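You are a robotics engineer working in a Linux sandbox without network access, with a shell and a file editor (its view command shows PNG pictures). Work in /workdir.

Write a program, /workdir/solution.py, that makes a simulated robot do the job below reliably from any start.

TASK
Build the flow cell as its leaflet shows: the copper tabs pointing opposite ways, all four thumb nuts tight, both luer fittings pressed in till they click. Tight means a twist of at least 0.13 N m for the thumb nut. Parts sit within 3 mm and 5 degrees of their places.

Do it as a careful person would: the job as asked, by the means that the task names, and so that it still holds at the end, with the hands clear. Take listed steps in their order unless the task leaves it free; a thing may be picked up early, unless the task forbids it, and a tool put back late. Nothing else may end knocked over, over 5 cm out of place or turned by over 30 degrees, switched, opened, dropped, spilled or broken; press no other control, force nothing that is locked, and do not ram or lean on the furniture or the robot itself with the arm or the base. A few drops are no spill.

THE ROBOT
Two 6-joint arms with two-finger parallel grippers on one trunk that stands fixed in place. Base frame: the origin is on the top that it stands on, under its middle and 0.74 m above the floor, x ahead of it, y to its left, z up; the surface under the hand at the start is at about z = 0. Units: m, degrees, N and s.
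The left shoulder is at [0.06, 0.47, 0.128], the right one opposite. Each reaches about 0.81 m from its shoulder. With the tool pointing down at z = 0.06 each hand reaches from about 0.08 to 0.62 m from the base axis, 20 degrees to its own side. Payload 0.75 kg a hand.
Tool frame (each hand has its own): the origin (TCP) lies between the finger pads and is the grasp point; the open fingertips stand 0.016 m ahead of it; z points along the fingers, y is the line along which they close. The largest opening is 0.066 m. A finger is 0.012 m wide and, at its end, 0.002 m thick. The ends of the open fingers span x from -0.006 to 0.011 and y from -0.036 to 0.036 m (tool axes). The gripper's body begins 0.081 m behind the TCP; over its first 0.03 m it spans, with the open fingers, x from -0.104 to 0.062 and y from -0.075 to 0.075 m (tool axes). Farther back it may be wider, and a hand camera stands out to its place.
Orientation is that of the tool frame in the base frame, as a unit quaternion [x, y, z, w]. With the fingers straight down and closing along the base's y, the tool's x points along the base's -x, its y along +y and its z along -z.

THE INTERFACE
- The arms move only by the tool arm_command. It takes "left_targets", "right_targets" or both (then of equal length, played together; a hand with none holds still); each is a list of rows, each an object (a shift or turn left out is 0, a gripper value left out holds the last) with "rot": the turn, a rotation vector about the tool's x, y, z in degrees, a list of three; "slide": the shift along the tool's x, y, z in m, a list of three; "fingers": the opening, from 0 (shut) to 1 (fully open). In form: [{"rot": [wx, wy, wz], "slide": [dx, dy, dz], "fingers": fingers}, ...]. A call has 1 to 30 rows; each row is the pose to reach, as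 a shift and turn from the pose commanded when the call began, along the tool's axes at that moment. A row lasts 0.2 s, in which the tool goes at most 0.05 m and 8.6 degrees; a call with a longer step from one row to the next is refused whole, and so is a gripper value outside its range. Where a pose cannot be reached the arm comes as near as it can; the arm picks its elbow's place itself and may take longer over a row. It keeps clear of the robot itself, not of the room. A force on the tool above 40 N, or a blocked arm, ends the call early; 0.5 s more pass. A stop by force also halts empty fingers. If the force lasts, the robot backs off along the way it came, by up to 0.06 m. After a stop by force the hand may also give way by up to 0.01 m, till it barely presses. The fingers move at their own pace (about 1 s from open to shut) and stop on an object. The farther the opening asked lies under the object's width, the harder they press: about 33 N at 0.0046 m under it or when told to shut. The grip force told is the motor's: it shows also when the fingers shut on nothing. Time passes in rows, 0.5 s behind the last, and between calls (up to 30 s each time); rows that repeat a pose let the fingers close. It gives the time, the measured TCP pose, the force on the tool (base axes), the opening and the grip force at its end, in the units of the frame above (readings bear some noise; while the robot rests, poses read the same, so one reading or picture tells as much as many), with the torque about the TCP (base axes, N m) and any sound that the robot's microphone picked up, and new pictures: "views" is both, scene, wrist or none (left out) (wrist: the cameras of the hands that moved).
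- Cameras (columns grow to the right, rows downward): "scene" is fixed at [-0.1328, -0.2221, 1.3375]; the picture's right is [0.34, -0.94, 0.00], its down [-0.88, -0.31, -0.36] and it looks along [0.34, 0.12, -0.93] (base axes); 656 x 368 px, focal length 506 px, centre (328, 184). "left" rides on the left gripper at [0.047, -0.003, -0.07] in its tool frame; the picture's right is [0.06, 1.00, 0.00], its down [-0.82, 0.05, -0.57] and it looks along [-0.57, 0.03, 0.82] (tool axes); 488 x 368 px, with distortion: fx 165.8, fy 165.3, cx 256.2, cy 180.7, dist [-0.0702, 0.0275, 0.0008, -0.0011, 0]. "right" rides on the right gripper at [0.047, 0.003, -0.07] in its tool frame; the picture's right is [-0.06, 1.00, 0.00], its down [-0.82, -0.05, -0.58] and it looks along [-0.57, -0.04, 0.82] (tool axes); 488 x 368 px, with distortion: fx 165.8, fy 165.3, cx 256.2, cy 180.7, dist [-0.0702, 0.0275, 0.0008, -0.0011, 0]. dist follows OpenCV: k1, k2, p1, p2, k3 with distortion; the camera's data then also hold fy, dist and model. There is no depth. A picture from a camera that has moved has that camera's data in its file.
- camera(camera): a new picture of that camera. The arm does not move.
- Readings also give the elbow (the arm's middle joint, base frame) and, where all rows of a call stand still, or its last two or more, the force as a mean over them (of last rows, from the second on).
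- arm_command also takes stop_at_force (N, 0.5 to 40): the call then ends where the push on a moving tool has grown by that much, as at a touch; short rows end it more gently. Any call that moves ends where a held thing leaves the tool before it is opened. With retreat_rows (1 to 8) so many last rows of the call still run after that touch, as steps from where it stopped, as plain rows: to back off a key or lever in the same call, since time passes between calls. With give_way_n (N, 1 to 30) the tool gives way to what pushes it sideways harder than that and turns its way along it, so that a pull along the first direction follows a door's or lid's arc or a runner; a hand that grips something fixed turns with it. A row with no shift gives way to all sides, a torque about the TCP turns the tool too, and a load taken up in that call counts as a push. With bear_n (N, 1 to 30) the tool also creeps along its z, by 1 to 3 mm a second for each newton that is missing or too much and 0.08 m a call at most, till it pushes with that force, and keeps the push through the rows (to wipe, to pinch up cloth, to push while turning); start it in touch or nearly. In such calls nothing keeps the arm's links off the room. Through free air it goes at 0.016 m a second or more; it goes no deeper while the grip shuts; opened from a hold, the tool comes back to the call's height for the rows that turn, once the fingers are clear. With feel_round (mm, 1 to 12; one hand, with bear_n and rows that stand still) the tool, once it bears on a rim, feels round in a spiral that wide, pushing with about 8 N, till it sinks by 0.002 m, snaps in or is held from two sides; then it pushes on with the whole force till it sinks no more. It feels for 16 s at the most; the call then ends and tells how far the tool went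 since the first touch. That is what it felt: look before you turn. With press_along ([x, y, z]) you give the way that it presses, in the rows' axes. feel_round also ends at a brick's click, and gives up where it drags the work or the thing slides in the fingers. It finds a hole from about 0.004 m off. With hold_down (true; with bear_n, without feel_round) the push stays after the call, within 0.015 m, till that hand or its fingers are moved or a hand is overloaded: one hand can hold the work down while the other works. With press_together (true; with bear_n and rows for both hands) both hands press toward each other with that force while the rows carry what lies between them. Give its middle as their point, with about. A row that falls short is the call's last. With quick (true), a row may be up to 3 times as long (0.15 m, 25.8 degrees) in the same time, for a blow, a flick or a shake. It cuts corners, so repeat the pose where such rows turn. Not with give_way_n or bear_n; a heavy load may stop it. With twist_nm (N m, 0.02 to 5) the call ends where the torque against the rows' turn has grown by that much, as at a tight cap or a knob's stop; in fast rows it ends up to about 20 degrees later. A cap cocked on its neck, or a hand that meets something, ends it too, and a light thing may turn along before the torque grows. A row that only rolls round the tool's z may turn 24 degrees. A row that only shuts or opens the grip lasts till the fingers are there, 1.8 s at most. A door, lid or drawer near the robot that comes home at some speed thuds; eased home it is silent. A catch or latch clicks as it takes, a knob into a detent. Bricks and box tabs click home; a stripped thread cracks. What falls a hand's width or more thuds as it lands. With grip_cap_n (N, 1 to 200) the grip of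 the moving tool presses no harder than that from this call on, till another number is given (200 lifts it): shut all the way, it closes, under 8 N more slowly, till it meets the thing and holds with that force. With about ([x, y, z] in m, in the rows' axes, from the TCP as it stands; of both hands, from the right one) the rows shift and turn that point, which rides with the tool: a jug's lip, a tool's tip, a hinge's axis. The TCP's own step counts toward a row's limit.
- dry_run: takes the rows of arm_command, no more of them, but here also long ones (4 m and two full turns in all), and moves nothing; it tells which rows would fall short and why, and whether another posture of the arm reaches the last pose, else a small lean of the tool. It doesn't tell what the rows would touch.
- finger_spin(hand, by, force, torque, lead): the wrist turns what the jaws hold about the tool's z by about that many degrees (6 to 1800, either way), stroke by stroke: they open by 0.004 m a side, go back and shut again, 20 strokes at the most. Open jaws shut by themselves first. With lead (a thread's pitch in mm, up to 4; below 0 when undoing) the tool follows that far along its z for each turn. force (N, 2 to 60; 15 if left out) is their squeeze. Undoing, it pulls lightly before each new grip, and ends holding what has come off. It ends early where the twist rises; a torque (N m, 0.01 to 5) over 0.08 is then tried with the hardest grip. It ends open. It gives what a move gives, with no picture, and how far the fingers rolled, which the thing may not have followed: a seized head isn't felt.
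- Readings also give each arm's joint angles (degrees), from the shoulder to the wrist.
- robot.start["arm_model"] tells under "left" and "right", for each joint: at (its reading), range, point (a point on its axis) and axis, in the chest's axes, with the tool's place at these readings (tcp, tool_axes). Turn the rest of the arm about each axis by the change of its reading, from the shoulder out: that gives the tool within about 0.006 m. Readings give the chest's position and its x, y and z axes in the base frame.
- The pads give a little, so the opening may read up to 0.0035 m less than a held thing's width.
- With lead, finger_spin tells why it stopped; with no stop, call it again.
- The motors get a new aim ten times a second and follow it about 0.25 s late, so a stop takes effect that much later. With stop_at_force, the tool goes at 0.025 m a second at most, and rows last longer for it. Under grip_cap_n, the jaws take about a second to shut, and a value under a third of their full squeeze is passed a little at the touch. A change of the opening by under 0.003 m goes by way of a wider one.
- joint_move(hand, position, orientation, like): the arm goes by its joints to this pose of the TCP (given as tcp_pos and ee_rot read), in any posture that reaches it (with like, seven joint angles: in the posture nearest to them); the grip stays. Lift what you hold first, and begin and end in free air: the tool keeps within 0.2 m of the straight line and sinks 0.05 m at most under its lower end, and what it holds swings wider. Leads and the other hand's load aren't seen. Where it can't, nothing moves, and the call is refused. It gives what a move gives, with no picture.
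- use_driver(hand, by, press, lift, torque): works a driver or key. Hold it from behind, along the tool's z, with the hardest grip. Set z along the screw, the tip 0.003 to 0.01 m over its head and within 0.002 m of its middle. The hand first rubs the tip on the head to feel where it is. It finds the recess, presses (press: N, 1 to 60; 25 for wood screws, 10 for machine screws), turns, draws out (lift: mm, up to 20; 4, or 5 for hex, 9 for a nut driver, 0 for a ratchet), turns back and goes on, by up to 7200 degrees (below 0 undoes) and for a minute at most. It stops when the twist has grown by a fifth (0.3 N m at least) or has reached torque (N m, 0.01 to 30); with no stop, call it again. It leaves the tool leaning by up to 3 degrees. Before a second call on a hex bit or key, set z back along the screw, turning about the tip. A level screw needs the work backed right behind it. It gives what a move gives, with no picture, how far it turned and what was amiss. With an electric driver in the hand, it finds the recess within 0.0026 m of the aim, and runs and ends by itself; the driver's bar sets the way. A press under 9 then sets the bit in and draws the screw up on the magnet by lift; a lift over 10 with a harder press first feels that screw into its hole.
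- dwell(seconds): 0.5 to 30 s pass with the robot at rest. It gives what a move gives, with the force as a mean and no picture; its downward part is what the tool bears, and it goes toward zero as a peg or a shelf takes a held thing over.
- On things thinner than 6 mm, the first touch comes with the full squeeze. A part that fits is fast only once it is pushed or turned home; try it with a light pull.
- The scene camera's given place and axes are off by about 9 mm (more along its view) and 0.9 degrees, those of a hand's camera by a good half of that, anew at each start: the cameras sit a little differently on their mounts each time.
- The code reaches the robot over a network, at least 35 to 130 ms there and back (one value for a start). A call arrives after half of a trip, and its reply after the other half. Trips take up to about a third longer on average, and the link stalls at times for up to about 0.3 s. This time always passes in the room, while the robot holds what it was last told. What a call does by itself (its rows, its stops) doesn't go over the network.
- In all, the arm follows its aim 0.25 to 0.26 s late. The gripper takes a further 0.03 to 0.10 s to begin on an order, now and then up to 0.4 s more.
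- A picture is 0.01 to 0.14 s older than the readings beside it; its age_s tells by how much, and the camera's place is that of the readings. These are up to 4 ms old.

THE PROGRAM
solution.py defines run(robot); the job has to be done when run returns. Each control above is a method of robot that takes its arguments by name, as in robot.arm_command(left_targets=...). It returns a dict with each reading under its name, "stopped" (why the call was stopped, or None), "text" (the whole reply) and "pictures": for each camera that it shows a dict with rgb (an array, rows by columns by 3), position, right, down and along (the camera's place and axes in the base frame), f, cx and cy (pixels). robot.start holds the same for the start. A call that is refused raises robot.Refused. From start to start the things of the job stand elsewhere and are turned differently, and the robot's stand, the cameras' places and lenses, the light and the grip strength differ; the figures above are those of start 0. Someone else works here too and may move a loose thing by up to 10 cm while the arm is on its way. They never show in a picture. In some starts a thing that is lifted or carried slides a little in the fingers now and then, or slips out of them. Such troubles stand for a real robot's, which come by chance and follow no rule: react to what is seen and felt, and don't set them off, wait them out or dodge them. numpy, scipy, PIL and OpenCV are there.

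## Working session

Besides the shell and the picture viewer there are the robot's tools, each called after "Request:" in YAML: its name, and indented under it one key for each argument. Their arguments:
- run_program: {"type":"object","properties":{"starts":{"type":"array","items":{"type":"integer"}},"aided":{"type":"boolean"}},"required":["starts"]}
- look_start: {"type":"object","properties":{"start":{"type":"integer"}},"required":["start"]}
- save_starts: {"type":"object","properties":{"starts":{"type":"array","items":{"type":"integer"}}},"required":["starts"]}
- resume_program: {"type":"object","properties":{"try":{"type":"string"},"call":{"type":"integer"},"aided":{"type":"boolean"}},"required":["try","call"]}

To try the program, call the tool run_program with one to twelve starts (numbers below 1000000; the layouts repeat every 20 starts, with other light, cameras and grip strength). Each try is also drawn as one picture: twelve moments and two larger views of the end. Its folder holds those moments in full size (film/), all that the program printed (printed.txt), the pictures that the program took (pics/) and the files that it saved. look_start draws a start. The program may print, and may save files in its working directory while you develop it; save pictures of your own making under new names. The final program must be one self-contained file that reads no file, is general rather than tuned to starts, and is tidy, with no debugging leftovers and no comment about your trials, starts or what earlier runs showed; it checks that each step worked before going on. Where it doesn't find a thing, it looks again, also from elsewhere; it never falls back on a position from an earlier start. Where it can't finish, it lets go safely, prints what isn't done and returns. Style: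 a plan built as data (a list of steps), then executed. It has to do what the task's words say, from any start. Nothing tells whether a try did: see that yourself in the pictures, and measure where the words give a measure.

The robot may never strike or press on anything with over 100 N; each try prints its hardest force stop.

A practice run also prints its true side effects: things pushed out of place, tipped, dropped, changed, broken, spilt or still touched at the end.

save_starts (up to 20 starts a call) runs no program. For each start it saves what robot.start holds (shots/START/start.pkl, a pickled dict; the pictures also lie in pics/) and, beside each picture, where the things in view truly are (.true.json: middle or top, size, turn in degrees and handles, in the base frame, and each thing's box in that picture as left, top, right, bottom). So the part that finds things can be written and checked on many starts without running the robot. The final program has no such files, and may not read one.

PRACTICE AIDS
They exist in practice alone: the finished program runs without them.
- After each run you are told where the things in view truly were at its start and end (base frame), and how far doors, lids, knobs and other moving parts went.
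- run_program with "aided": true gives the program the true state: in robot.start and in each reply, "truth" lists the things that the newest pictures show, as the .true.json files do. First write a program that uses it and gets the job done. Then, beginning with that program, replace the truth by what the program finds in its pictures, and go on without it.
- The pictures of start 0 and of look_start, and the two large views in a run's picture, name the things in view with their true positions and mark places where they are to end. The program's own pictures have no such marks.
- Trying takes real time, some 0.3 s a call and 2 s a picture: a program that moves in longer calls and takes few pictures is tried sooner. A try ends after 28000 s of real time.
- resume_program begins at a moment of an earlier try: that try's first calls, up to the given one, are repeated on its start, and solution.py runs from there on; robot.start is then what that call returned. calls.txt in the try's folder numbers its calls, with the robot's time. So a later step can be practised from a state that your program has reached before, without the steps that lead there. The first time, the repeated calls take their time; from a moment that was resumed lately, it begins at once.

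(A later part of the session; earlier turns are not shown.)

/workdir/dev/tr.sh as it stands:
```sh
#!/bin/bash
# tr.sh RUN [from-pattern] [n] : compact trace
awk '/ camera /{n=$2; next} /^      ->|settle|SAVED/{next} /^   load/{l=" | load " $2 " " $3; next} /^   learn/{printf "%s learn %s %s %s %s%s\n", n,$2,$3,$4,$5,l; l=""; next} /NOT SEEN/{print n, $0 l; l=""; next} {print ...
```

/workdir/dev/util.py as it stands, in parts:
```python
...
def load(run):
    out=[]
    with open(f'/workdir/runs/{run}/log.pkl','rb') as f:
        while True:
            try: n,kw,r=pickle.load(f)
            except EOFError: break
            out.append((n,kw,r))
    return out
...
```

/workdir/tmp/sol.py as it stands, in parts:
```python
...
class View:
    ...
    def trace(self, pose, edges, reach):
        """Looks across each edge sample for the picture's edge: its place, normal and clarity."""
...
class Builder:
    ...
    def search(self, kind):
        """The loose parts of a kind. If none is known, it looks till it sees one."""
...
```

View /workdir/tmp/a.png

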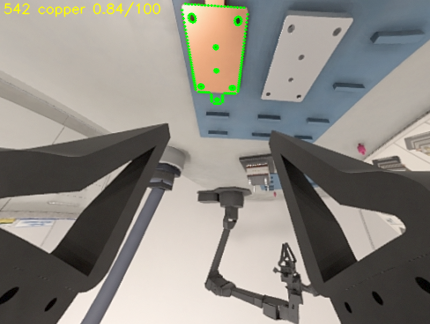

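```bash
cd /workdir && for s in 52 41 59 43; do echo == $s; grep -E "^   tighten|TROUBLE tighten" runs/025_start$s/trace.txt | cut -c1-200; done; for s in 52 41 59 43; do echo == $s;  dev/tr.sh 025_start$s | awk '/STEP press_in 0/{p=1} p' | grep -E "STEP|press |miss|TROUBLE|truth luer|grip|NOT SEEN" | head -42 | cut -c1-110 | paste - - | tr '\t' '|'; done
```

```text
== 52
   tighten 0 9 [ 0  0  2  0  9  6  9  8 10] 2.3 0.0192
TROUBLE tighten 0 the nut isn't tight yet
   tighten 0 7 [ 0  0  5 14 12 11 13 14 15 14 14 19 34] 1.0 0.0196
   tighten 1 7 [ 0  0 12 11 12 15  9  9 11 16 16 22 21] 1.2 0.0199
   tighten 2 9 [ 0  0  2  2  6  5 12 11 15 14 13 16] 2.1 0.0192
TROUBLE tighten 2 the nut isn't tight yet
   tighten 2 8 [ 0  0 17 25 26] 0.0 0.0193
   tighten 3 9 [ 0  0 14 15 18 22 22] 0.8 0.0193
== 41
   tighten 0 8 [0 0 6 4 4 7 5 1 3 2 4 5 6 2 6 3 6 1] 2.2 0.0198
TROUBLE tighten 0 the nut isn't tight yet
   tighten 0 5 [ 0  0  7  8  6  7 10  6  8  6 10  8 10  7 10  4  8 10  7  4 11  5  5  7  5  2  6 10  4  0  8  8  6  6  5  4  7 10  6  9  4  5  4] 0.3 0.0197
TROUBLE tighten 0 the nut isn't tight yet
   tighten 0 7 [ 0  0  4  5  6  9 -1  9  3  4  5  6  7  9  9  3  6  8 12 17 15 18 11  5 16 21 22] 0.3 0.0192
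   tighten 1 6 [ 0  0 14 16 15 20 21 23] 1.3 0.0194
   tighten 2 8 [ 0  0 14 10 15 15 20 20] 2.0 0.0197
   tighten 3 7 [ 0  0  3  8 11  8 11 15 21 22] 1.2 0.0192
== 59
   tighten 0 7 [0 0 4 1 5 3 1 2 3 5 8 1 1 5] 2.0 0.0193
TROUBLE tighten 0 the nut isn't tight yet
   tighten 0 8 [ 0  0  4  5  7  0  0  4  0  5  2  4  4  0  3  5  1  4  0  1  2 -2  5  7 -1  7 12 10 16 19 22 24] 2.3 0.0196
   tighten 1 9 [ 0  0 15 23 24] 0.1 0.0197
   tighten 2 7 [ 0  0 13 11 14 14 21 24] 0.2 0.0195
   tighten 3 9 [ 0  0 20 16  7 10 17 19 24] 1.3 0.0192
== 43
   tighten 0 7 [ 0  0 13 11 16 13 19 26] 1.4 0.0192
   tighten 1 7 [ 0  0 12 15 16 19 18 24] 0.2 0.0191
   tighten 2 8 [ 0  0 12 16 20 16 26] 0.3 0.0196
   tighten 3 5 [ 0  0 13 17 19 19 16 26] 1.1 0.0193
== 52
STEP press_in 0 attempt 0 call 963| at grip [-0.6 0.3 0.2 0.1 0.2 -0. ] 2.7
 miss [ 0.1 -0. 0.1 -0.1 0.1 0.2] [0.5, 1.7, 2.3]| miss [-0.1 -0.5 -6.4 0.3 0. -0.1] [0.5, 1.9, 2.4]
 press [-0.4 0. -8.4 0.3 -0.1 -0. ] 5.1 snap|STEP press_in 1 attempt 0 call 992
 at grip [ 0.2 0.1 0. 0.2 0.1 -0. ] 2.5| miss [ 0.4 -0.6 -0.4 0.3 0.4 0.1] [-0.6, 0.3, 2.8]
 miss [-0.9 -1.2 -0.7 -0.5 2.1 -0.2] [-0.3, 0.7, 9.5]| miss [ 1.3 -0.5 -5. -0.1 -0.4 -0.1] [-0.2, 1.8, 2.7]
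 press [ 2.1 -0. -7.5 0.1 -0.6 -0.3] 2.7 snap| truth luer fitting [0.303, -0.152, 0.076] 14.0 0 [0.061, 0.091]
 truth luer fitting [0.303, -0.152, 0.076] 14.0 0 [0.061, 0.091]|
== 41
STEP press_in 0 attempt 0 call 1231| at grip [-0.5 0.1 -2.9 -0.2 -0.1 0.9] 2.8
 miss [ 0.1 -0.3 1.1 0.1 -0.3 -0.2] [0.2, 0.9, 3.0]| miss [ 1.3 -2.4 1.5 -0.5 -0.4 0.1] [0.7, -2.0, 13.8]
 miss [-0.8 -0.2 -6.5 -0.9 2.5 0.3] [0.3, 0.0, 7.9]| truth luer fitting [0.238, -0.113, 0.076] -77.0 0 [0.061, 0.091]
STEP press_in 1 attempt 0 call 1263| at grip [ 0.3 0.7 0.9 -0.1 -0. 0. ] 1.5
 miss [ 0.3 -0.7 1. 0. -0.2 -0.2] [0.7, 0.4, 2.8]| miss [-0.4 0. -7.4 -0. 0. 0.2] [0.6, 1.9, 3.0]
 truth luer fitting [0.239, -0.139, 0.076] 108.0 0 [0.061, 0.091]| truth luer fitting [0.238, -0.113, 0.076] -77.0 0 [0.061, 0.091]
 truth luer fitting [0.239, -0.139, 0.076] 108.0 0 [0.061, 0.091]| truth luer fitting [0.238, -0.113, 0.076] -77.0 0 [0.061, 0.091]
== 59
STEP press_in 0 attempt 0 call 875| at grip [-1.1 -0.2 0.2 0.2 -0.2 0.3] 3.3
 miss [-0.2 0.4 -0.5 -0.1 -0. -0.3] [-1.4, -0.2, 2.3]| miss [ 0.3 -0.5 -5.3 -0.4 -0.2 -0.1] [0.3, 1.5, 1.1]
 press [ 0.3 -0.1 -7.1 -0.2 -0.1 -0.1] 4.2 snap|STEP press_in 1 attempt 0 call 902
 at grip [ 0. -1.3 -1. 0.2 -0.2 -0.2] 2.6| miss [-0.9 -0.3 -1.5 -0.3 -0. 0.1] [2.3, 2.6, 1.3]
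 miss [-0.4 0.3 -6. -0. -0.3 0.5] [-1.0, -2.1, 3.1]| press [-0.7 -0.3 -6.9 -0.2 -0.3 0.5] 7.1 snap
 truth luer fitting [0.289, -0.049, 0.076] 145.0 0 [0.061, 0.091]| truth luer fitting [0.289, -0.049, 0.076] 145.0 0 [0.061, 0.091]
== 43
STEP press_in 0 attempt 0 call 751| at grip [-0.4 -0.6 -1.7 0.1 -0.1 -0.1] 2.7
 miss [ 0.5 0.1 0.6 -0.1 -0.1 -0.1] [1.2, 0.8, 2.5]| miss [ 0.5 1.1 -8.7 0.9 2.1 0. ] [1.7, 1.9, 2.9]
 press [ 0.5 1.4 -10. 0.9 2.1 0. ] 2.6 | press [ 0.6 1.6 -11.2 0.9 2.1 0. ] 7.2 snap
STEP press_in 1 attempt 0 call 783|785 NOT SEEN luer 0.66 1.0
787 NOT SEEN luer 0.64 1.0|790 NOT SEEN luer 0.58 1.0
806 NOT SEEN luer 0.67 1.0|811 NOT SEEN luer 0.64 1.0
TROUBLE press_in 1 the luer doesn't show from near by|STEP press_in 1 attempt 1 call 812
816 NOT SEEN luer 0.63 1.0|TROUBLE press_in 1 the luer doesn't show from near by
STEP press_in 1 attempt 2 call 817| at grip [ 0.1 0. 0.8 0.1 -0.1 -0.2] 2.7
TROUBLE press_in 1 the luer slipped out of the fingers|STEP press_in 1 attempt 3 call 827
TROUBLE press_in 1 no luer is to be seen|STEP press_in 1 attempt 4 call 851
855 NOT SEEN luer 0.65 1.0|857 NOT SEEN luer 0.66 1.0
871 NOT SEEN luer 0.7 1.0| at grip [ 0.2 -0.5 -0.6 0.2 0. -0.3] 1.8
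 miss [ 0.3 -0.3 -0.3 0. -0.2 -0.1] [0.1, 0.8, 2.9]| miss [ -2.5 0.6 -14.5 -0.1 -12. 0.1] [-0.2, 1.5, 3.0]
 miss [ 6.3 -0.4 -10.5 1.1 -10.9 -0.2] [0.0, 0.3, 3.5]| miss [ 1.8 -1.5 -3.5 -0.2 -4.5 -0.2] [0.4, 0.8, 2.6]
 miss [-0.4 0.9 -6.3 0.1 0.1 0.1] [-0.2, 0.7, 1.8]| press [-0.4 2. -8. 0.4 0.1 0.1] 6.2 
 press [-0.6 2.6 -8.4 0.6 0.2 -0.1] 7.8 | press [-1. 3.4 -8.6 0.8 0.3 -0.4] 8.8 
 press [-1.4 3.8 -8.9 0.8 0.3 -0.5] 10.0 | press [-1.8 3.9 -9.2 0.9 0.4 -0.5] 11.4 
 press [-2.1 4.3 -9.5 1.1 0.6 -0.4] 12.0 | press [-2.3 4.4 -9.6 1.2 0.7 -0.5] 12.0 
 press [-2.4 4.8 -9.7 1.4 0.8 -0.4] 13.6 | press [ -3. 5.4 -10. 1.5 0.8 -0.5] 16.9 
 press [ -3.2 5.7 -10.2 1.6 0.9 -0.4] 15.0 | press [ -3.3 5.6 -10.2 1.6 1. -0.3] 17.1 
```

```bash
cd /workdir && for s in 52 41 59 43; do echo == $s; awk '/^STEP run_down/{printf "%s%s: ", sep,$3; sep=""} /^   stroke/{n=$2; r=$3; t=t" "$5} /^STEP (put_on|tighten 0 attempt 0)/{if(n!=""){print n, r, t; n=""; t=""}}' runs/025_start$s/trace.txt; done; cat > dev/q3.py <<'E'
from util import *
run=sys.argv[1]; import re
t=open(f'/workdir/runs/{run}/trace.txt').read(); first=int(re.search(r'STEP tighten 0 attempt 0 call (\d+)',t)[1]); last=int(re.search(r'STEP press_in 0 attempt 0 call (\d+)',t)[1])
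prev={}; roll=0; j=None
for n,kw,r in load(run):
    if not first<=r['n']<=last: continue
    for side in ('left','right'):
        if side+'_targets' in kw:
            a=r[side+'_joint angles'][6]
            if r[side+'_grip_force']>15 and j is not None and r[side+'_grip_width']<.022: roll+=a-j
            j=a
    if r.get('truth'):
        tr=r['truth']; tr=tr['things'] if isinstance(tr,dict) else tr
        cell=[x for x in tr if x['name']=='cell base']
        now={(round(x['centre'][0],2),round(x['centre'][1],2)):(x['yaw'],x['centre'][2]) for x in tr if x['name']=='thumb nut'}
        if roll: print(r['n'],'rolled',round(roll),'cell',cell and cell[0]['yaw'],[(k,v,min(prev.items(),key=lambda p:np.hypot(*(np.array(p[0])-k)))[1][0]-v[0]) for k,v in now.items() if prev]); roll=0
        for k,v in now.items():
            prev={p:w for p,w in prev.items() if np.hypot(*(np.array(p)-k))>.015}; prev[k]=v
E
cd dev; for s in 52 59 43; do echo == $s; python3 q3.py 025_start$s | cut -c1-200; done
```

```text
== 52
0: 8 -79  0.07 0.12 0.12 0.14 0.13 0.07 0.07 0.17 -0.2
1: 7 123  0.03 0.06 0.11 0.09 0.11 0.1 0.13 -0.12
2: 8 -46  0.07 0.08 0.05 0.11 0.06 0.12 0.06 0.06 -0.19
3: 8 -78  0.03 0.07 0.08 0.1 0.07 0.09 0.09 0.1 -0.24
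== 41
0: 6 -100  0.07 0.16 0.1 0.17 0.08 0.09 -0.14
1: 7 49  0.06 0.05 0.09 0.11 0.13 0.06 0.12 -0.23
2: 7 83  0.1 0.12 0.08 0.11 0.12 0.12 0.11 -0.23
3: 7 48  0.11 0.09 0.09 0.12 0.1 0.12 0.06 -0.21
== 59
0: 7 -110  0.12 0.11 0.1 0.07 0.09 0.12 0.11 -0.11
1: 7 127  0.08 0.07 0.04 0.1 0.07 0.08 0.06 -0.25
2: 7 76  0.05 0.08 0.07 0.09 0.09 0.08 0.11 -0.19
3: 7 59  0.13 0.09 0.11 0.08 0.08 0.14 0.12 -0.26
== 43
0: 7 87  0.06 0.09 0.15 0.09 0.18 0.15 0.18 -0.26
1: 7 44  0.08 0.11 0.12 0.08 0.1 0.09 0.08 -0.18
2: 7 103  0.09 0.11 0.08 0.1 0.08 0.06 0.1 -0.13
3: 7 78  0.08 0.09 0.13 0.14 0.09 0.12 0.1 -0.26
== 52
834 rolled 0 cell -94.0 [((0.28, -0.1), (-30.0, 0.077), 0.0), ((0.33, -0.1), (-154.0, 0.077), 0.0), ((0.28, -0.17), (-95.0, 0.077), 0.0), ((0.32, -0.18), (150.0, 0.077), 0.0)]
835 rolled 6 cell -94.0 [((0.28, -0.1), (-36.0, 0.077), 6.0), ((0.33, -0.1), (-154.0, 0.077), 0.0), ((0.28, -0.17), (-95.0, 0.077), 0.0), ((0.32, -0.18), (150.0, 0.077), 0.0)]
836 rolled 6 cell -94.0 [((0.28, -0.1), (-42.0, 0.077), 6.0), ((0.33, -0.1), (-154.0, 0.077), 0.0), ((0.28, -0.17), (-95.0, 0.077), 0.0), ((0.32, -0.18), (150.0, 0.077), 0.0)]
837 rolled 6 cell -94.0 [((0.28, -0.1), (-47.0, 0.077), 5.0), ((0.33, -0.1), (-154.0, 0.077), 0.0), ((0.28, -0.17), (-95.0, 0.077), 0.0), ((0.32, -0.18), (150.0, 0.077), 0.0)]
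838 rolled 6 cell -94.0 [((0.28, -0.1), (-53.0, 0.077), 6.0), ((0.33, -0.1), (-154.0, 0.077), 0.0), ((0.28, -0.17), (-95.0, 0.077), 0.0), ((0.32, -0.18), (150.0, 0.077), 0.0)]
839 rolled 6 cell -94.0 [((0.28, -0.1), (-59.0, 0.077), 6.0), ((0.33, -0.1), (-154.0, 0.077), 0.0), ((0.28, -0.17), (-95.0, 0.077), 0.0), ((0.32, -0.18), (150.0, 0.077), 0.0)]
840 rolled 6 cell -94.0 [((0.28, -0.1), (-65.0, 0.077), 6.0), ((0.33, -0.1), (-154.0, 0.077), 0.0), ((0.28, -0.17), (-95.0, 0.077), 0.0), ((0.32, -0.18), (150.0, 0.077), 0.0)]
841 rolled 6 cell -94.0 [((0.28, -0.1), (-71.0, 0.077), 6.0), ((0.33, -0.1), (-154.0, 0.077), 0.0), ((0.28, -0.17), (-95.0, 0.077), 0.0), ((0.32, -0.18), (150.0, 0.077), 0.0)]
857 rolled 1 cell -94.0 [((0.28, -0.1), (-71.0, 0.077), 0.0), ((0.33, -0.1), (-154.0, 0.077), 0.0), ((0.28, -0.17), (-95.0, 0.077), 0.0), ((0.32, -0.18), (150.0, 0.077), 0.0)]
858 rolled 5 cell -94.0 [((0.28, -0.1), (-76.0, 0.077), 5.0), ((0.33, -0.1), (-154.0, 0.077), 0.0), ((0.28, -0.17), (-95.0, 0.077), 0.0), ((0.32, -0.18), (150.0, 0.077), 0.0)]
859 rolled 6 cell -94.0 [((0.28, -0.1), (-82.0, 0.077), 6.0), ((0.33, -0.1), (-154.0, 0.077), 0.0), ((0.28, -0.17), (-95.0, 0.077), 0.0), ((0.32, -0.18), (150.0, 0.077), 0.0)]
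860 rolled 6 cell -94.0 [((0.28, -0.1), (-88.0, 0.077), 6.0), ((0.33, -0.1), (-154.0, 0.077), 0.0), ((0.28, -0.17), (-95.0, 0.077), 0.0), ((0.32, -0.18), (150.0, 0.077), 0.0)]
861 rolled 6 cell -94.0 [((0.28, -0.1), (-94.0, 0.077), 6.0), ((0.33, -0.1), (-154.0, 0.077), 0.0), ((0.28, -0.17), (-95.0, 0.077), 0.0), ((0.32, -0.18), (150.0, 0.077), 0.0)]
862 rolled 6 cell -94.0 [((0.28, -0.1), (-100.0, 0.077), 6.0), ((0.33, -0.1), (-154.0, 0.077), 0.0), ((0.28, -0.17), (-95.0, 0.077), 0.0), ((0.32, -0.18), (150.0, 0.077), 0.0)]
863 rolled 6 cell -94.0 [((0.28, -0.1), (-105.0, 0.077), 5.0), ((0.33, -0.1), (-154.0, 0.077), 0.0), ((0.28, -0.17), (-95.0, 0.077), 0.0), ((0.32, -0.18), (150.0, 0.077), 0.0)]
864 rolled 6 cell -94.0 [((0.28, -0.1), (-106.0, 0.077), 1.0), ((0.33, -0.1), (-154.0, 0.077), 0.0), ((0.28, -0.17), (-95.0, 0.077), 0.0), ((0.32, -0.18), (150.0, 0.077), 0.0)]
865 rolled 6 cell -94.0 [((0.28, -0.1), (-110.0, 0.077), 4.0), ((0.33, -0.1), (-154.0, 0.077), 0.0), ((0.28, -0.17), (-95.0, 0.077), 0.0), ((0.32, -0.18), (150.0, 0.077), 0.0)]
866 rolled 6 cell -94.0 [((0.28, -0.1), (-116.0, 0.077), 6.0), ((0.33, -0.1), (-154.0, 0.077), 0.0), ((0.28, -0.17), (-95.0, 0.077), 0.0), ((0.32, -0.18), (150.0, 0.077), 0.0)]
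867 rolled 6 cell -94.0 [((0.28, -0.1), (-121.0, 0.077), 5.0), ((0.33, -0.1), (-154.0, 0.077), 0.0), ((0.28, -0.17), (-95.0, 0.077), 0.0), ((0.32, -0.18), (150.0, 0.077), 0.0)]
868 rolled 6 cell -94.0 [((0.28, -0.1), (-122.0, 0.077), 1.0), ((0.33, -0.1), (-154.0, 0.077), 0.0), ((0.28, -0.17), (-95.0, 0.077), 0.0), ((0.32, -0.18), (150.0, 0.077), 0.0)]
884 rolled 0 cell -94.0 [((0.28, -0.1), (-122.0, 0.077), 0.0), ((0.33, -0.1), (-154.0, 0.077), 0.0), ((0.28, -0.17), (-95.0, 0.077), 0.0), ((0.32, -0.18), (150.0, 0.077), 0.0)]
885 rolled 5 cell -94.0 [((0.28, -0.1), (-122.0, 0.077), 0.0), ((0.33, -0.1), (-154.0, 0.077), 0.0), ((0.28, -0.17), (-95.0, 0.077), 0.0), ((0.32, -0.18), (144.0, 0.077), 6.0)]
886 rolled 6 cell -94.0 [((0.28, -0.1), (-122.0, 0.077), 0.0), ((0.33, -0.1), (-154.0, 0.077), 0.0), ((0.28, -0.17), (-95.0, 0.077), 0.0), ((0.32, -0.18), (139.0, 0.077), 5.0)]
887 rolled 6 cell -94.0 [((0.28, -0.1), (-122.0, 0.077), 0.0), ((0.33, -0.1), (-154.0, 0.077), 0.0), ((0.28, -0.17), (-95.0, 0.077), 0.0), ((0.32, -0.18), (133.0, 0.077), 6.0)]
888 rolled 6 cell -94.0 [((0.28, -0.1), (-122.0, 0.077), 0.0), ((0.33, -0.1), (-154.0, 0.077), 0.0), ((0.28, -0.17), (-95.0, 0.077), 0.0), ((0.32, -0.18), (127.0, 0.077), 6.0)]
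889 rolled 6 cell -94.0 [((0.28, -0.1), (-122.0, 0.077), 0.0), ((0.33, -0.1), (-154.0, 0.077), 0.0), ((0.28, -0.17), (-95.0, 0.077), 0.0), ((0.32, -0.18), (121.0, 0.077), 6.0)]
890 rolled 6 cell -94.0 [((0.28, -0.1), (-122.0, 0.077), 0.0), ((0.33, -0.1), (-154.0, 0.077), 0.0), ((0.28, -0.17), (-95.0, 0.077), 0.0), ((0.32, -0.18), (115.0, 0.077), 6.0)]
891 rolled 6 cell -94.0 [((0.28, -0.1), (-122.0, 0.077), 0.0), ((0.33, -0.1), (-154.0, 0.077), 0.0), ((0.28, -0.17), (-95.0, 0.077), 0.0), ((0.32, -0.18), (109.0, 0.077), 6.0)]
892 rolled 6 cell -94.0 [((0.28, -0.1), (-122.0, 0.077), 0.0), ((0.33, -0.1), (-154.0, 0.077), 0.0), ((0.28, -0.17), (-95.0, 0.077), 0.0), ((0.32, -0.18), (103.0, 0.077), 6.0)]
893 rolled 6 cell -94.0 [((0.28, -0.1), (-122.0, 0.077), 0.0), ((0.33, -0.1), (-154.0, 0.077), 0.0), ((0.28, -0.17), (-95.0, 0.077), 0.0), ((0.32, -0.18), (97.0, 0.077), 6.0)]
894 rolled 6 cell -94.0 [((0.28, -0.1), (-122.0, 0.077), 0.0), ((0.33, -0.1), (-154.0, 0.077), 0.0), ((0.28, -0.17), (-95.0, 0.077), 0.0), ((0.32, -0.18), (91.0, 0.077), 6.0)]
895 rolled 6 cell -94.0 [((0.28, -0.1), (-122.0, 0.077), 0.0), ((0.33, -0.1), (-154.0, 0.077), 0.0), ((0.28, -0.17), (-95.0, 0.077), 0.0), ((0.32, -0.18), (85.0, 0.077), 6.0)]
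910 rolled 0 cell -94.0 [((0.28, -0.1), (-122.0, 0.077), 0.0), ((0.33, -0.1), (-154.0, 0.077), 0.0), ((0.28, -0.17), (-95.0, 0.077), 0.0), ((0.32, -0.18), (85.0, 0.077), 0.0)]
911 rolled 6 cell -94.0 [((0.28, -0.1), (-122.0, 0.077), 0.0), ((0.33, -0.1), (-160.0, 0.077), 6.0), ((0.28, -0.17), (-95.0, 0.077), 0.0), ((0.32, -0.18), (85.0, 0.077), 0.0)]
912 rolled 6 cell -94.0 [((0.28, -0.1), (-122.0, 0.077), 0.0), ((0.33, -0.1), (-166.0, 0.077), 6.0), ((0.28, -0.17), (-95.0, 0.077), 0.0), ((0.32, -0.18), (85.0, 0.077), 0.0)]
913 rolled 6 cell -94.0 [((0.28, -0.1), (-122.0, 0.077), 0.0), ((0.33, -0.1), (-172.0, 0.077), 6.0), ((0.28, -0.17), (-95.0, 0.077), 0.0), ((0.32, -0.18), (85.0, 0.077), 0.0)]
914 rolled 6 cell -94.0 [((0.28, -0.1), (-122.0, 0.077), 0.0), ((0.33, -0.1), (-178.0, 0.077), 6.0), ((0.28, -0.17), (-95.0, 0.077), 0.0), ((0.32, -0.18), (85.0, 0.077), 0.0)]
915 rolled 6 cell -94.0 [((0.28, -0.1), (-122.0, 0.077), 0.0), ((0.33, -0.1), (177.0, 0.077), -355.0), ((0.28, -0.17), (-95.0, 0.077), 0.0), ((0.32, -0.18), (85.0, 0.077), 0.0)]
916 rolled 6 cell -94.0 [((0.28, -0.1), (-122.0, 0.077), 0.0), ((0.33, -0.1), (170.0, 0.077), 7.0), ((0.28, -0.17), (-95.0, 0.077), 0.0), ((0.32, -0.18), (85.0, 0.077), 0.0)]
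917 rolled 6 cell -94.0 [((0.28, -0.1), (-122.0, 0.077), 0.0), ((0.33, -0.1), (165.0, 0.077), 5.0), ((0.28, -0.17), (-95.0, 0.077), 0.0), ((0.32, -0.18), (85.0, 0.077), 0.0)]
918 rolled 6 cell -94.0 [((0.28, -0.1), (-122.0, 0.077), 0.0), ((0.33, -0.1), (158.0, 0.077), 7.0), ((0.28, -0.17), (-95.0, 0.077), 0.0), ((0.32, -0.18), (85.0, 0.077), 0.0)]
919 rolled 6 cell -94.0 [((0.28, -0.1), (-122.0, 0.077), 0.0), ((0.33, -0.1), (153.0, 0.077), 5.0), ((0.28, -0.17), (-95.0, 0.077), 0.0), ((0.32, -0.18), (85.0, 0.077), 0.0)]
920 rolled 6 cell -94.0 [((0.28, -0.1), (-122.0, 0.077), 0.0), ((0.33, -0.1), (147.0, 0.077), 6.0), ((0.28, -0.17), (-95.0, 0.077), 0.0), ((0.32, -0.18), (85.0, 0.077), 0.0)]
937 rolled 6 cell -94.0 [((0.28, -0.1), (-122.0, 0.077), 0.0), ((0.33, -0.1), (141.0, 0.077), 6.0), ((0.28, -0.17), (-95.0, 0.077), 0.0), ((0.32, -0.18), (85.0, 0.077), 0.0)]
938 rolled 6 cell -94.0 [((0.28, -0.1), (-122.0, 0.077), 0.0), ((0.33, -0.1), (135.0, 0.077), 6.0), ((0.28, -0.17), (-95.0, 0.077), 0.0), ((0.32, -0.18), (85.0, 0.077), 0.0)]
939 rolled 6 cell -94.0 [((0.28, -0.1), (-122.0, 0.077), 0.0), ((0.33, -0.1), (129.0, 0.077), 6.0), ((0.28, -0.17), (-95.0, 0.077), 0.0), ((0.32, -0.18), (85.0, 0.077), 0.0)]
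956 rolled 5 cell -94.0 [((0.28, -0.1), (-122.0, 0.077), 0.0), ((0.33, -0.1), (129.0, 0.077), 0.0), ((0.28, -0.17), (-101.0, 0.077), 6.0), ((0.32, -0.18), (85.0, 0.077), 0.0)]
957 rolled 6 cell -94.0 [((0.28, -0.1), (-122.0, 0.077), 0.0), ((0.33, -0.1), (129.0, 0.077), 0.0), ((0.28, -0.17), (-106.0, 0.077), 5.0), ((0.32, -0.18), (85.0, 0.077), 0.0)]
958 rolled 6 cell -94.0 [((0.28, -0.1), (-122.0, 0.077), 0.0), ((0.33, -0.1), (129.0, 0.077), 0.0), ((0.28, -0.17), (-112.0, 0.077), 6.0), ((0.32, -0.18), (85.0, 0.077), 0.0)]
959 rolled 6 cell -94.0 [((0.28, -0.1), (-122.0, 0.077), 0.0), ((0.33, -0.1), (129.0, 0.077), 0.0), ((0.28, -0.17), (-118.0, 0.077), 6.0), ((0.32, -0.18), (85.0, 0.077), 0.0)]
960 rolled 6 cell -94.0 [((0.28, -0.1), (-122.0, 0.077), 0.0), ((0.33, -0.1), (129.0, 0.077), 0.0), ((0.28, -0.17), (-123.0, 0.077), 5.0), ((0.32, -0.18), (85.0, 0.077), 0.0)]
== 59
750 rolled 0 cell -84.0 [((0.31, -0.07), (154.0, 0.077), 0.0), ((0.27, -0.07), (-75.0, 0.077), 0.0), ((0.26, -0.0), (-82.0, 0.078), 0.0), ((0.3, 0.0), (66.0, 0.077), 0.0)]
751 rolled 6 cell -84.0 [((0.31, -0.07), (154.0, 0.077), 0.0), ((0.27, -0.07), (-75.0, 0.077), 0.0), ((0.26, -0.0), (-87.0, 0.078), 5.0), ((0.3, 0.0), (66.0, 0.077), 0.0)]
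752 rolled 6 cell -84.0 [((0.31, -0.07), (154.0, 0.077), 0.0), ((0.27, -0.07), (-75.0, 0.077), 0.0), ((0.26, -0.0), (-93.0, 0.078), 6.0), ((0.3, 0.0), (66.0, 0.077), 0.0)]
753 rolled 6 cell -84.0 [((0.31, -0.07), (154.0, 0.077), 0.0), ((0.27, -0.07), (-75.0, 0.077), 0.0), ((0.26, -0.0), (-99.0, 0.078), 6.0), ((0.3, 0.0), (66.0, 0.077), 0.0)]
754 rolled 6 cell -84.0 [((0.31, -0.07), (154.0, 0.077), 0.0), ((0.27, -0.07), (-75.0, 0.077), 0.0), ((0.26, -0.0), (-105.0, 0.077), 6.0), ((0.3, 0.0), (66.0, 0.077), 0.0)]
755 rolled 6 cell -84.0 [((0.31, -0.07), (154.0, 0.077), 0.0), ((0.27, -0.07), (-75.0, 0.077), 0.0), ((0.26, -0.0), (-112.0, 0.077), 7.0), ((0.3, 0.0), (66.0, 0.077), 0.0)]
756 rolled 6 cell -84.0 [((0.31, -0.07), (154.0, 0.077), 0.0), ((0.27, -0.07), (-75.0, 0.077), 0.0), ((0.26, -0.0), (-117.0, 0.077), 5.0), ((0.3, 0.0), (66.0, 0.077), 0.0)]
757 rolled 6 cell -84.0 [((0.31, -0.07), (154.0, 0.077), 0.0), ((0.27, -0.07), (-75.0, 0.077), 0.0), ((0.26, -0.0), (-124.0, 0.077), 7.0), ((0.3, 0.0), (66.0, 0.077), 0.0)]
758 rolled 6 cell -84.0 [((0.31, -0.07), (154.0, 0.077), 0.0), ((0.27, -0.07), (-75.0, 0.077), 0.0), ((0.26, -0.0), (-129.0, 0.077), 5.0), ((0.3, 0.0), (66.0, 0.077), 0.0)]
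759 rolled 6 cell -84.0 [((0.31, -0.07), (154.0, 0.077), 0.0), ((0.27, -0.07), (-75.0, 0.077), 0.0), ((0.26, -0.0), (-136.0, 0.077), 7.0), ((0.3, 0.0), (66.0, 0.077), 0.0)]
760 rolled 6 cell -84.0 [((0.31, -0.07), (154.0, 0.077), 0.0), ((0.27, -0.07), (-75.0, 0.077), 0.0), ((0.26, -0.0), (-142.0, 0.077), 6.0), ((0.3, 0.0), (66.0, 0.077), 0.0)]
761 rolled 6 cell -84.0 [((0.31, -0.07), (154.0, 0.077), 0.0), ((0.27, -0.07), (-75.0, 0.077), 0.0), ((0.26, -0.0), (-148.0, 0.077), 6.0), ((0.3, 0.0), (66.0, 0.077), 0.0)]
762 rolled 6 cell -84.0 [((0.31, -0.07), (154.0, 0.077), 0.0), ((0.27, -0.07), (-75.0, 0.077), 0.0), ((0.26, -0.0), (-153.0, 0.077), 5.0), ((0.3, 0.0), (66.0, 0.077), 0.0)]
780 rolled 6 cell -84.0 [((0.31, -0.07), (154.0, 0.077), 0.0), ((0.27, -0.07), (-75.0, 0.077), 0.0), ((0.26, -0.0), (-159.0, 0.077), 6.0), ((0.3, 0.0), (66.0, 0.077), 0.0)]
781 rolled 6 cell -84.0 [((0.31, -0.07), (154.0, 0.077), 0.0), ((0.27, -0.07), (-75.0, 0.077), 0.0), ((0.26, -0.0), (-165.0, 0.077), 6.0), ((0.3, 0.0), (66.0, 0.077), 0.0)]
782 rolled 6 cell -84.0 [((0.31, -0.07), (154.0, 0.077), 0.0), ((0.27, -0.07), (-75.0, 0.077), 0.0), ((0.26, -0.0), (-171.0, 0.077), 6.0), ((0.3, 0.0), (66.0, 0.077), 0.0)]
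783 rolled 6 cell -84.0 [((0.31, -0.07), (154.0, 0.077), 0.0), ((0.27, -0.07), (-75.0, 0.077), 0.0), ((0.26, -0.0), (-177.0, 0.077), 6.0), ((0.3, 0.0), (66.0, 0.077), 0.0)]
784 rolled 6 cell -84.0 [((0.31, -0.07), (154.0, 0.077), 0.0), ((0.27, -0.07), (-75.0, 0.077), 0.0), ((0.26, -0.0), (177.0, 0.077), -354.0), ((0.3, 0.0), (66.0, 0.077), 0.0)]
785 rolled 6 cell -84.0 [((0.31, -0.07), (154.0, 0.077), 0.0), ((0.27, -0.07), (-75.0, 0.077), 0.0), ((0.26, -0.0), (171.0, 0.077), 6.0), ((0.3, 0.0), (66.0, 0.077), 0.0)]
786 rolled 6 cell -84.0 [((0.31, -0.07), (154.0, 0.077), 0.0), ((0.27, -0.07), (-75.0, 0.077), 0.0), ((0.26, -0.0), (165.0, 0.077), 6.0), ((0.3, 0.0), (66.0, 0.077), 0.0)]
787 rolled 6 cell -84.0 [((0.31, -0.07), (154.0, 0.077), 0.0), ((0.27, -0.07), (-75.0, 0.077), 0.0), ((0.26, -0.0), (159.0, 0.077), 6.0), ((0.3, 0.0), (66.0, 0.077), 0.0)]
788 rolled 6 cell -84.0 [((0.31, -0.07), (154.0, 0.077), 0.0), ((0.27, -0.07), (-75.0, 0.077), 0.0), ((0.26, -0.0), (154.0, 0.077), 5.0), ((0.3, 0.0), (66.0, 0.077), 0.0)]
789 rolled 6 cell -84.0 [((0.31, -0.07), (154.0, 0.077), 0.0), ((0.27, -0.07), (-75.0, 0.077), 0.0), ((0.26, -0.0), (148.0, 0.077), 6.0), ((0.3, 0.0), (66.0, 0.077), 0.0)]
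790 rolled 6 cell -84.0 [((0.31, -0.07), (154.0, 0.077), 0.0), ((0.27, -0.07), (-75.0, 0.077), 0.0), ((0.26, -0.0), (142.0, 0.077), 6.0), ((0.3, 0.0), (66.0, 0.077), 0.0)]
791 rolled 6 cell -84.0 [((0.31, -0.07), (154.0, 0.077), 0.0), ((0.27, -0.07), (-75.0, 0.077), 0.0), ((0.26, -0.0), (136.0, 0.077), 6.0), ((0.3, 0.0), (66.0, 0.077), 0.0)]
792 rolled 6 cell -84.0 [((0.31, -0.07), (154.0, 0.077), 0.0), ((0.27, -0.07), (-75.0, 0.077), 0.0), ((0.26, -0.0), (130.0, 0.077), 6.0), ((0.3, 0.0), (66.0, 0.077), 0.0)]
793 rolled 6 cell -84.0 [((0.31, -0.07), (154.0, 0.077), 0.0), ((0.27, -0.07), (-75.0, 0.077), 0.0), ((0.26, -0.0), (124.0, 0.077), 6.0), ((0.3, 0.0), (66.0, 0.077), 0.0)]
794 rolled 6 cell -84.0 [((0.31, -0.07), (154.0, 0.077), 0.0), ((0.27, -0.07), (-75.0, 0.077), 0.0), ((0.26, -0.0), (118.0, 0.077), 6.0), ((0.3, 0.0), (66.0, 0.077), 0.0)]
795 rolled 6 cell -84.0 [((0.31, -0.07), (154.0, 0.077), 0.0), ((0.27, -0.07), (-75.0, 0.077), 0.0), ((0.26, -0.0), (112.0, 0.077), 6.0), ((0.3, 0.0), (66.0, 0.077), 0.0)]
796 rolled 6 cell -84.0 [((0.31, -0.07), (154.0, 0.077), 0.0), ((0.27, -0.07), (-75.0, 0.077), 0.0), ((0.26, -0.0), (106.0, 0.077), 6.0), ((0.3, 0.0), (66.0, 0.077), 0.0)]
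797 rolled 6 cell -84.0 [((0.31, -0.07), (154.0, 0.077), 0.0), ((0.27, -0.07), (-75.0, 0.077), 0.0), ((0.26, -0.0), (100.0, 0.077), 6.0), ((0.3, 0.0), (66.0, 0.077), 0.0)]
798 rolled 6 cell -84.0 [((0.31, -0.07), (154.0, 0.077), 0.0), ((0.27, -0.07), (-75.0, 0.077), 0.0), ((0.26, -0.0), (94.0, 0.077), 6.0), ((0.3, 0.0), (66.0, 0.077), 0.0)]
799 rolled 6 cell -84.0 [((0.31, -0.07), (154.0, 0.077), 0.0), ((0.27, -0.07), (-75.0, 0.077), 0.0), ((0.26, -0.0), (88.0, 0.077), 6.0), ((0.3, 0.0), (66.0, 0.077), 0.0)]
800 rolled 6 cell -84.0 [((0.31, -0.07), (154.0, 0.077), 0.0), ((0.27, -0.07), (-75.0, 0.077), 0.0), ((0.26, -0.0), (82.0, 0.077), 6.0), ((0.3, 0.0), (66.0, 0.077), 0.0)]
801 rolled 6 cell -84.0 [((0.31, -0.07), (154.0, 0.077), 0.0), ((0.27, -0.07), (-75.0, 0.077), 0.0), ((0.26, -0.0), (77.0, 0.077), 5.0), ((0.3, 0.0), (66.0, 0.077), 0.0)]
802 rolled 6 cell -84.0 [((0.31, -0.07), (154.0, 0.077), 0.0), ((0.27, -0.07), (-75.0, 0.077), 0.0), ((0.26, -0.0), (74.0, 0.077), 3.0), ((0.3, 0.0), (66.0, 0.077), 0.0)]
803 rolled 6 cell -84.0 [((0.31, -0.07), (154.0, 0.077), 0.0), ((0.27, -0.07), (-75.0, 0.077), 0.0), ((0.26, -0.0), (69.0, 0.077), 5.0), ((0.3, 0.0), (66.0, 0.077), 0.0)]
804 rolled 6 cell -84.0 [((0.31, -0.07), (154.0, 0.077), 0.0), ((0.27, -0.07), (-75.0, 0.077), 0.0), ((0.26, -0.0), (64.0, 0.077), 5.0), ((0.3, 0.0), (66.0, 0.077), 0.0)]
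805 rolled 6 cell -84.0 [((0.31, -0.07), (154.0, 0.077), 0.0), ((0.27, -0.07), (-75.0, 0.077), 0.0), ((0.26, -0.0), (59.0, 0.077), 5.0), ((0.3, 0.0), (66.0, 0.077), 0.0)]
806 rolled 6 cell -84.0 [((0.31, -0.07), (154.0, 0.077), 0.0), ((0.27, -0.07), (-75.0, 0.077), 0.0), ((0.26, -0.0), (54.0, 0.077), 5.0), ((0.3, 0.0), (66.0, 0.077), 0.0)]
807 rolled 6 cell -84.0 [((0.31, -0.07), (154.0, 0.077), 0.0), ((0.27, -0.07), (-75.0, 0.077), 0.0), ((0.26, -0.0), (49.0, 0.077), 5.0), ((0.3, 0.0), (66.0, 0.077), 0.0)]
808 rolled 6 cell -84.0 [((0.31, -0.07), (154.0, 0.077), 0.0), ((0.27, -0.07), (-75.0, 0.077), 0.0), ((0.26, -0.0), (44.0, 0.077), 5.0), ((0.3, 0.0), (66.0, 0.077), 0.0)]
809 rolled 6 cell -84.0 [((0.31, -0.07), (154.0, 0.077), 0.0), ((0.27, -0.07), (-75.0, 0.077), 0.0), ((0.26, -0.0), (40.0, 0.077), 4.0), ((0.3, 0.0), (66.0, 0.077), 0.0)]
827 rolled 6 cell -84.0 [((0.31, -0.07), (148.0, 0.077), 6.0), ((0.27, -0.07), (-75.0, 0.077), 0.0), ((0.26, -0.0), (40.0, 0.077), 0.0), ((0.3, 0.0), (66.0, 0.077), 0.0)]
828 rolled 6 cell -84.0 [((0.31, -0.07), (143.0, 0.077), 5.0), ((0.27, -0.07), (-75.0, 0.077), 0.0), ((0.26, -0.0), (40.0, 0.077), 0.0), ((0.3, 0.0), (66.0, 0.077), 0.0)]
829 rolled 6 cell -84.0 [((0.31, -0.07), (137.0, 0.077), 6.0), ((0.27, -0.07), (-75.0, 0.077), 0.0), ((0.26, -0.0), (40.0, 0.077), 0.0), ((0.3, 0.0), (66.0, 0.077), 0.0)]
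844 rolled 0 cell -84.0 [((0.31, -0.07), (137.0, 0.077), 0.0), ((0.27, -0.07), (-75.0, 0.077), 0.0), ((0.26, -0.0), (40.0, 0.077), 0.0), ((0.3, 0.0), (66.0, 0.077), 0.0)]
845 rolled 6 cell -84.0 [((0.31, -0.07), (137.0, 0.077), 0.0), ((0.27, -0.07), (-75.0, 0.077), 0.0), ((0.26, -0.0), (40.0, 0.077), 0.0), ((0.3, 0.0), (60.0, 0.077), 6.0)]
846 rolled 6 cell -84.0 [((0.31, -0.07), (137.0, 0.077), 0.0), ((0.27, -0.07), (-75.0, 0.077), 0.0), ((0.26, -0.0), (40.0, 0.077), 0.0), ((0.3, 0.0), (54.0, 0.077), 6.0)]
847 rolled 6 cell -84.0 [((0.31, -0.07), (137.0, 0.077), 0.0), ((0.27, -0.07), (-75.0, 0.077), 0.0), ((0.26, -0.0), (40.0, 0.077), 0.0), ((0.3, 0.0), (48.0, 0.077), 6.0)]
848 rolled 6 cell -84.0 [((0.31, -0.07), (137.0, 0.077), 0.0), ((0.27, -0.07), (-75.0, 0.077), 0.0), ((0.26, -0.0), (40.0, 0.077), 0.0), ((0.3, 0.0), (43.0, 0.077), 5.0)]
849 rolled 6 cell -84.0 [((0.31, -0.07), (137.0, 0.077), 0.0), ((0.27, -0.07), (-75.0, 0.077), 0.0), ((0.26, -0.0), (40.0, 0.077), 0.0), ((0.3, 0.0), (36.0, 0.077), 7.0)]
850 rolled 6 cell -84.0 [((0.31, -0.07), (137.0, 0.077), 0.0), ((0.27, -0.07), (-75.0, 0.077), 0.0), ((0.26, -0.0), (40.0, 0.077), 0.0), ((0.3, 0.0), (31.0, 0.077), 5.0)]
866 rolled 5 cell -84.0 [((0.31, -0.07), (137.0, 0.077), 0.0), ((0.27, -0.07), (-79.0, 0.077), 4.0), ((0.26, -0.0), (40.0, 0.077), 0.0), ((0.3, 0.0), (30.0, 0.077), 0.0)]
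867 rolled 6 cell -84.0 [((0.31, -0.07), (137.0, 0.077), 0.0), ((0.27, -0.07), (-84.0, 0.077), 5.0), ((0.26, -0.0), (40.0, 0.077), 0.0), ((0.3, 0.0), (30.0, 0.077), 0.0)]
868 rolled 7 cell -84.0 [((0.31, -0.07), (137.0, 0.077), 0.0), ((0.27, -0.07), (-85.0, 0.077), 1.0), ((0.26, -0.0), (40.0, 0.077), 0.0), ((0.3, 0.0), (30.0, 0.077), 0.0)]
869 rolled 6 cell -84.0 [((0.31, -0.07), (137.0, 0.077), 0.0), ((0.27, -0.07), (-85.0, 0.077), 0.0), ((0.26, -0.0), (40.0, 0.077), 0.0), ((0.3, 0.0), (30.0, 0.077), 0.0)]
870 rolled 6 cell -84.0 [((0.31, -0.07), (137.0, 0.077), 0.0), ((0.27, -0.07), (-87.0, 0.077), 2.0), ((0.26, -0.0), (40.0, 0.077), 0.0), ((0.3, 0.0), (30.0, 0.077), 0.0)]
871 rolled 6 cell -84.0 [((0.31, -0.07), (137.0, 0.077), 0.0), ((0.27, -0.07), (-91.0, 0.077), 4.0), ((0.26, -0.0), (40.0, 0.077), 0.0), ((0.3, 0.0), (30.0, 0.077), 0.0)]
872 rolled 6 cell -84.0 [((0.31, -0.07), (137.0, 0.077), 0.0), ((0.27, -0.07), (-95.0, 0.077), 4.0), ((0.26, -0.0), (40.0, 0.077), 0.0), ((0.3, 0.0), (30.0, 0.077), 0.0)]
== 43
679 rolled 0 cell -17.0 [((0.24, -0.05), (177.0, 0.077), -1.0), ((0.32, -0.03), (3.0, 0.077), 0.0), ((0.31, -0.07), (-16.0, 0.077), 0.0), ((0.25, -0.01), (8.0, 0.077), 0.0)]
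680 rolled 5 cell -17.0 [((0.24, -0.05), (174.0, 0.077), 3.0), ((0.32, -0.03), (3.0, 0.077), 0.0), ((0.31, -0.07), (-16.0, 0.077), 0.0), ((0.25, -0.01), (8.0, 0.077), 0.0)]
681 rolled 6 cell -17.0 [((0.24, -0.05), (170.0, 0.077), 4.0), ((0.32, -0.03), (3.0, 0.077), 0.0), ((0.31, -0.07), (-16.0, 0.077), 0.0), ((0.25, -0.01), (8.0, 0.077), 0.0)]
682 rolled 6 cell -17.0 [((0.24, -0.05), (165.0, 0.077), 5.0), ((0.32, -0.03), (3.0, 0.077), 0.0), ((0.31, -0.07), (-16.0, 0.077), 0.0), ((0.25, -0.01), (8.0, 0.077), 0.0)]
683 rolled 6 cell -17.0 [((0.24, -0.05), (160.0, 0.077), 5.0), ((0.32, -0.03), (3.0, 0.077), 0.0), ((0.31, -0.07), (-16.0, 0.077), 0.0), ((0.25, -0.01), (8.0, 0.077), 0.0)]
684 rolled 6 cell -17.0 [((0.24, -0.05), (156.0, 0.077), 4.0), ((0.32, -0.03), (3.0, 0.077), 0.0), ((0.31, -0.07), (-16.0, 0.077), 0.0), ((0.25, -0.01), (8.0, 0.077), 0.0)]
685 rolled 6 cell -17.0 [((0.24, -0.05), (152.0, 0.077), 4.0), ((0.32, -0.03), (3.0, 0.077), 0.0), ((0.31, -0.07), (-16.0, 0.077), 0.0), ((0.25, -0.01), (8.0, 0.077), 0.0)]
702 rolled 6 cell -17.0 [((0.24, -0.05), (152.0, 0.077), 0.0), ((0.32, -0.03), (-3.0, 0.077), 6.0), ((0.31, -0.07), (-16.0, 0.077), 0.0), ((0.25, -0.01), (8.0, 0.077), 0.0)]
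703 rolled 6 cell -17.0 [((0.24, -0.05), (152.0, 0.077), 0.0), ((0.32, -0.03), (-9.0, 0.077), 6.0), ((0.31, -0.07), (-16.0, 0.077), 0.0), ((0.25, -0.01), (8.0, 0.077), 0.0)]
704 rolled 6 cell -17.0 [((0.24, -0.05), (152.0, 0.077), 0.0), ((0.32, -0.03), (-15.0, 0.077), 6.0), ((0.31, -0.07), (-16.0, 0.077), 0.0), ((0.25, -0.01), (8.0, 0.077), 0.0)]
705 rolled 6 cell -17.0 [((0.24, -0.05), (152.0, 0.077), 0.0), ((0.32, -0.03), (-21.0, 0.077), 6.0), ((0.31, -0.07), (-16.0, 0.077), 0.0), ((0.25, -0.01), (8.0, 0.077), 0.0)]
706 rolled 6 cell -17.0 [((0.24, -0.05), (152.0, 0.077), 0.0), ((0.32, -0.03), (-27.0, 0.077), 6.0), ((0.31, -0.07), (-16.0, 0.077), 0.0), ((0.25, -0.01), (8.0, 0.077), 0.0)]
707 rolled 6 cell -17.0 [((0.24, -0.05), (152.0, 0.077), 0.0), ((0.32, -0.03), (-33.0, 0.077), 6.0), ((0.31, -0.07), (-16.0, 0.077), 0.0), ((0.25, -0.01), (8.0, 0.077), 0.0)]
723 rolled 5 cell -17.0 [((0.24, -0.05), (152.0, 0.077), 0.0), ((0.32, -0.03), (-33.0, 0.077), 0.0), ((0.31, -0.07), (-16.0, 0.077), 0.0), ((0.25, -0.01), (3.0, 0.077), 6.0)]
724 rolled 6 cell -17.0 [((0.24, -0.05), (152.0, 0.077), 0.0), ((0.32, -0.03), (-33.0, 0.077), 0.0), ((0.31, -0.07), (-16.0, 0.077), 0.0), ((0.25, -0.01), (-3.0, 0.077), 6.0)]
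725 rolled 6 cell -17.0 [((0.24, -0.05), (152.0, 0.077), 0.0), ((0.32, -0.03), (-33.0, 0.077), 0.0), ((0.31, -0.07), (-16.0, 0.077), 0.0), ((0.25, -0.01), (-9.0, 0.077), 6.0)]
726 rolled 6 cell -17.0 [((0.24, -0.05), (152.0, 0.077), 0.0), ((0.32, -0.03), (-33.0, 0.077), 0.0), ((0.31, -0.07), (-16.0, 0.077), 0.0), ((0.25, -0.01), (-15.0, 0.077), 6.0)]
727 rolled 6 cell -17.0 [((0.24, -0.05), (152.0, 0.077), 0.0), ((0.32, -0.03), (-33.0, 0.077), 0.0), ((0.31, -0.07), (-16.0, 0.077), 0.0), ((0.25, -0.01), (-21.0, 0.077), 6.0)]
743 rolled 6 cell -17.0 [((0.24, -0.05), (152.0, 0.077), 0.0), ((0.32, -0.03), (-33.0, 0.077), 0.0), ((0.31, -0.07), (-22.0, 0.077), 6.0), ((0.25, -0.01), (-21.0, 0.077), 0.0)]
744 rolled 6 cell -17.0 [((0.24, -0.05), (152.0, 0.077), 0.0), ((0.32, -0.03), (-33.0, 0.077), 0.0), ((0.31, -0.07), (-28.0, 0.077), 6.0), ((0.25, -0.01), (-21.0, 0.077), 0.0)]
745 rolled 6 cell -17.0 [((0.24, -0.05), (152.0, 0.077), 0.0), ((0.32, -0.03), (-33.0, 0.077), 0.0), ((0.31, -0.07), (-34.0, 0.077), 6.0), ((0.25, -0.01), (-21.0, 0.077), 0.0)]
746 rolled 6 cell -17.0 [((0.24, -0.05), (152.0, 0.077), 0.0), ((0.32, -0.03), (-33.0, 0.077), 0.0), ((0.31, -0.07), (-36.0, 0.077), 2.0), ((0.25, -0.01), (-21.0, 0.077), 0.0)]
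747 rolled 6 cell -17.0 [((0.24, -0.05), (152.0, 0.077), 0.0), ((0.32, -0.03), (-33.0, 0.077), 0.0), ((0.31, -0.07), (-37.0, 0.077), 1.0), ((0.25, -0.01), (-21.0, 0.077), 0.0)]
748 rolled 6 cell -17.0 [((0.24, -0.05), (152.0, 0.077), 0.0), ((0.32, -0.03), (-33.0, 0.077), 0.0), ((0.31, -0.07), (-37.0, 0.077), 0.0), ((0.25, -0.01), (-21.0, 0.077), 0.0)]
```

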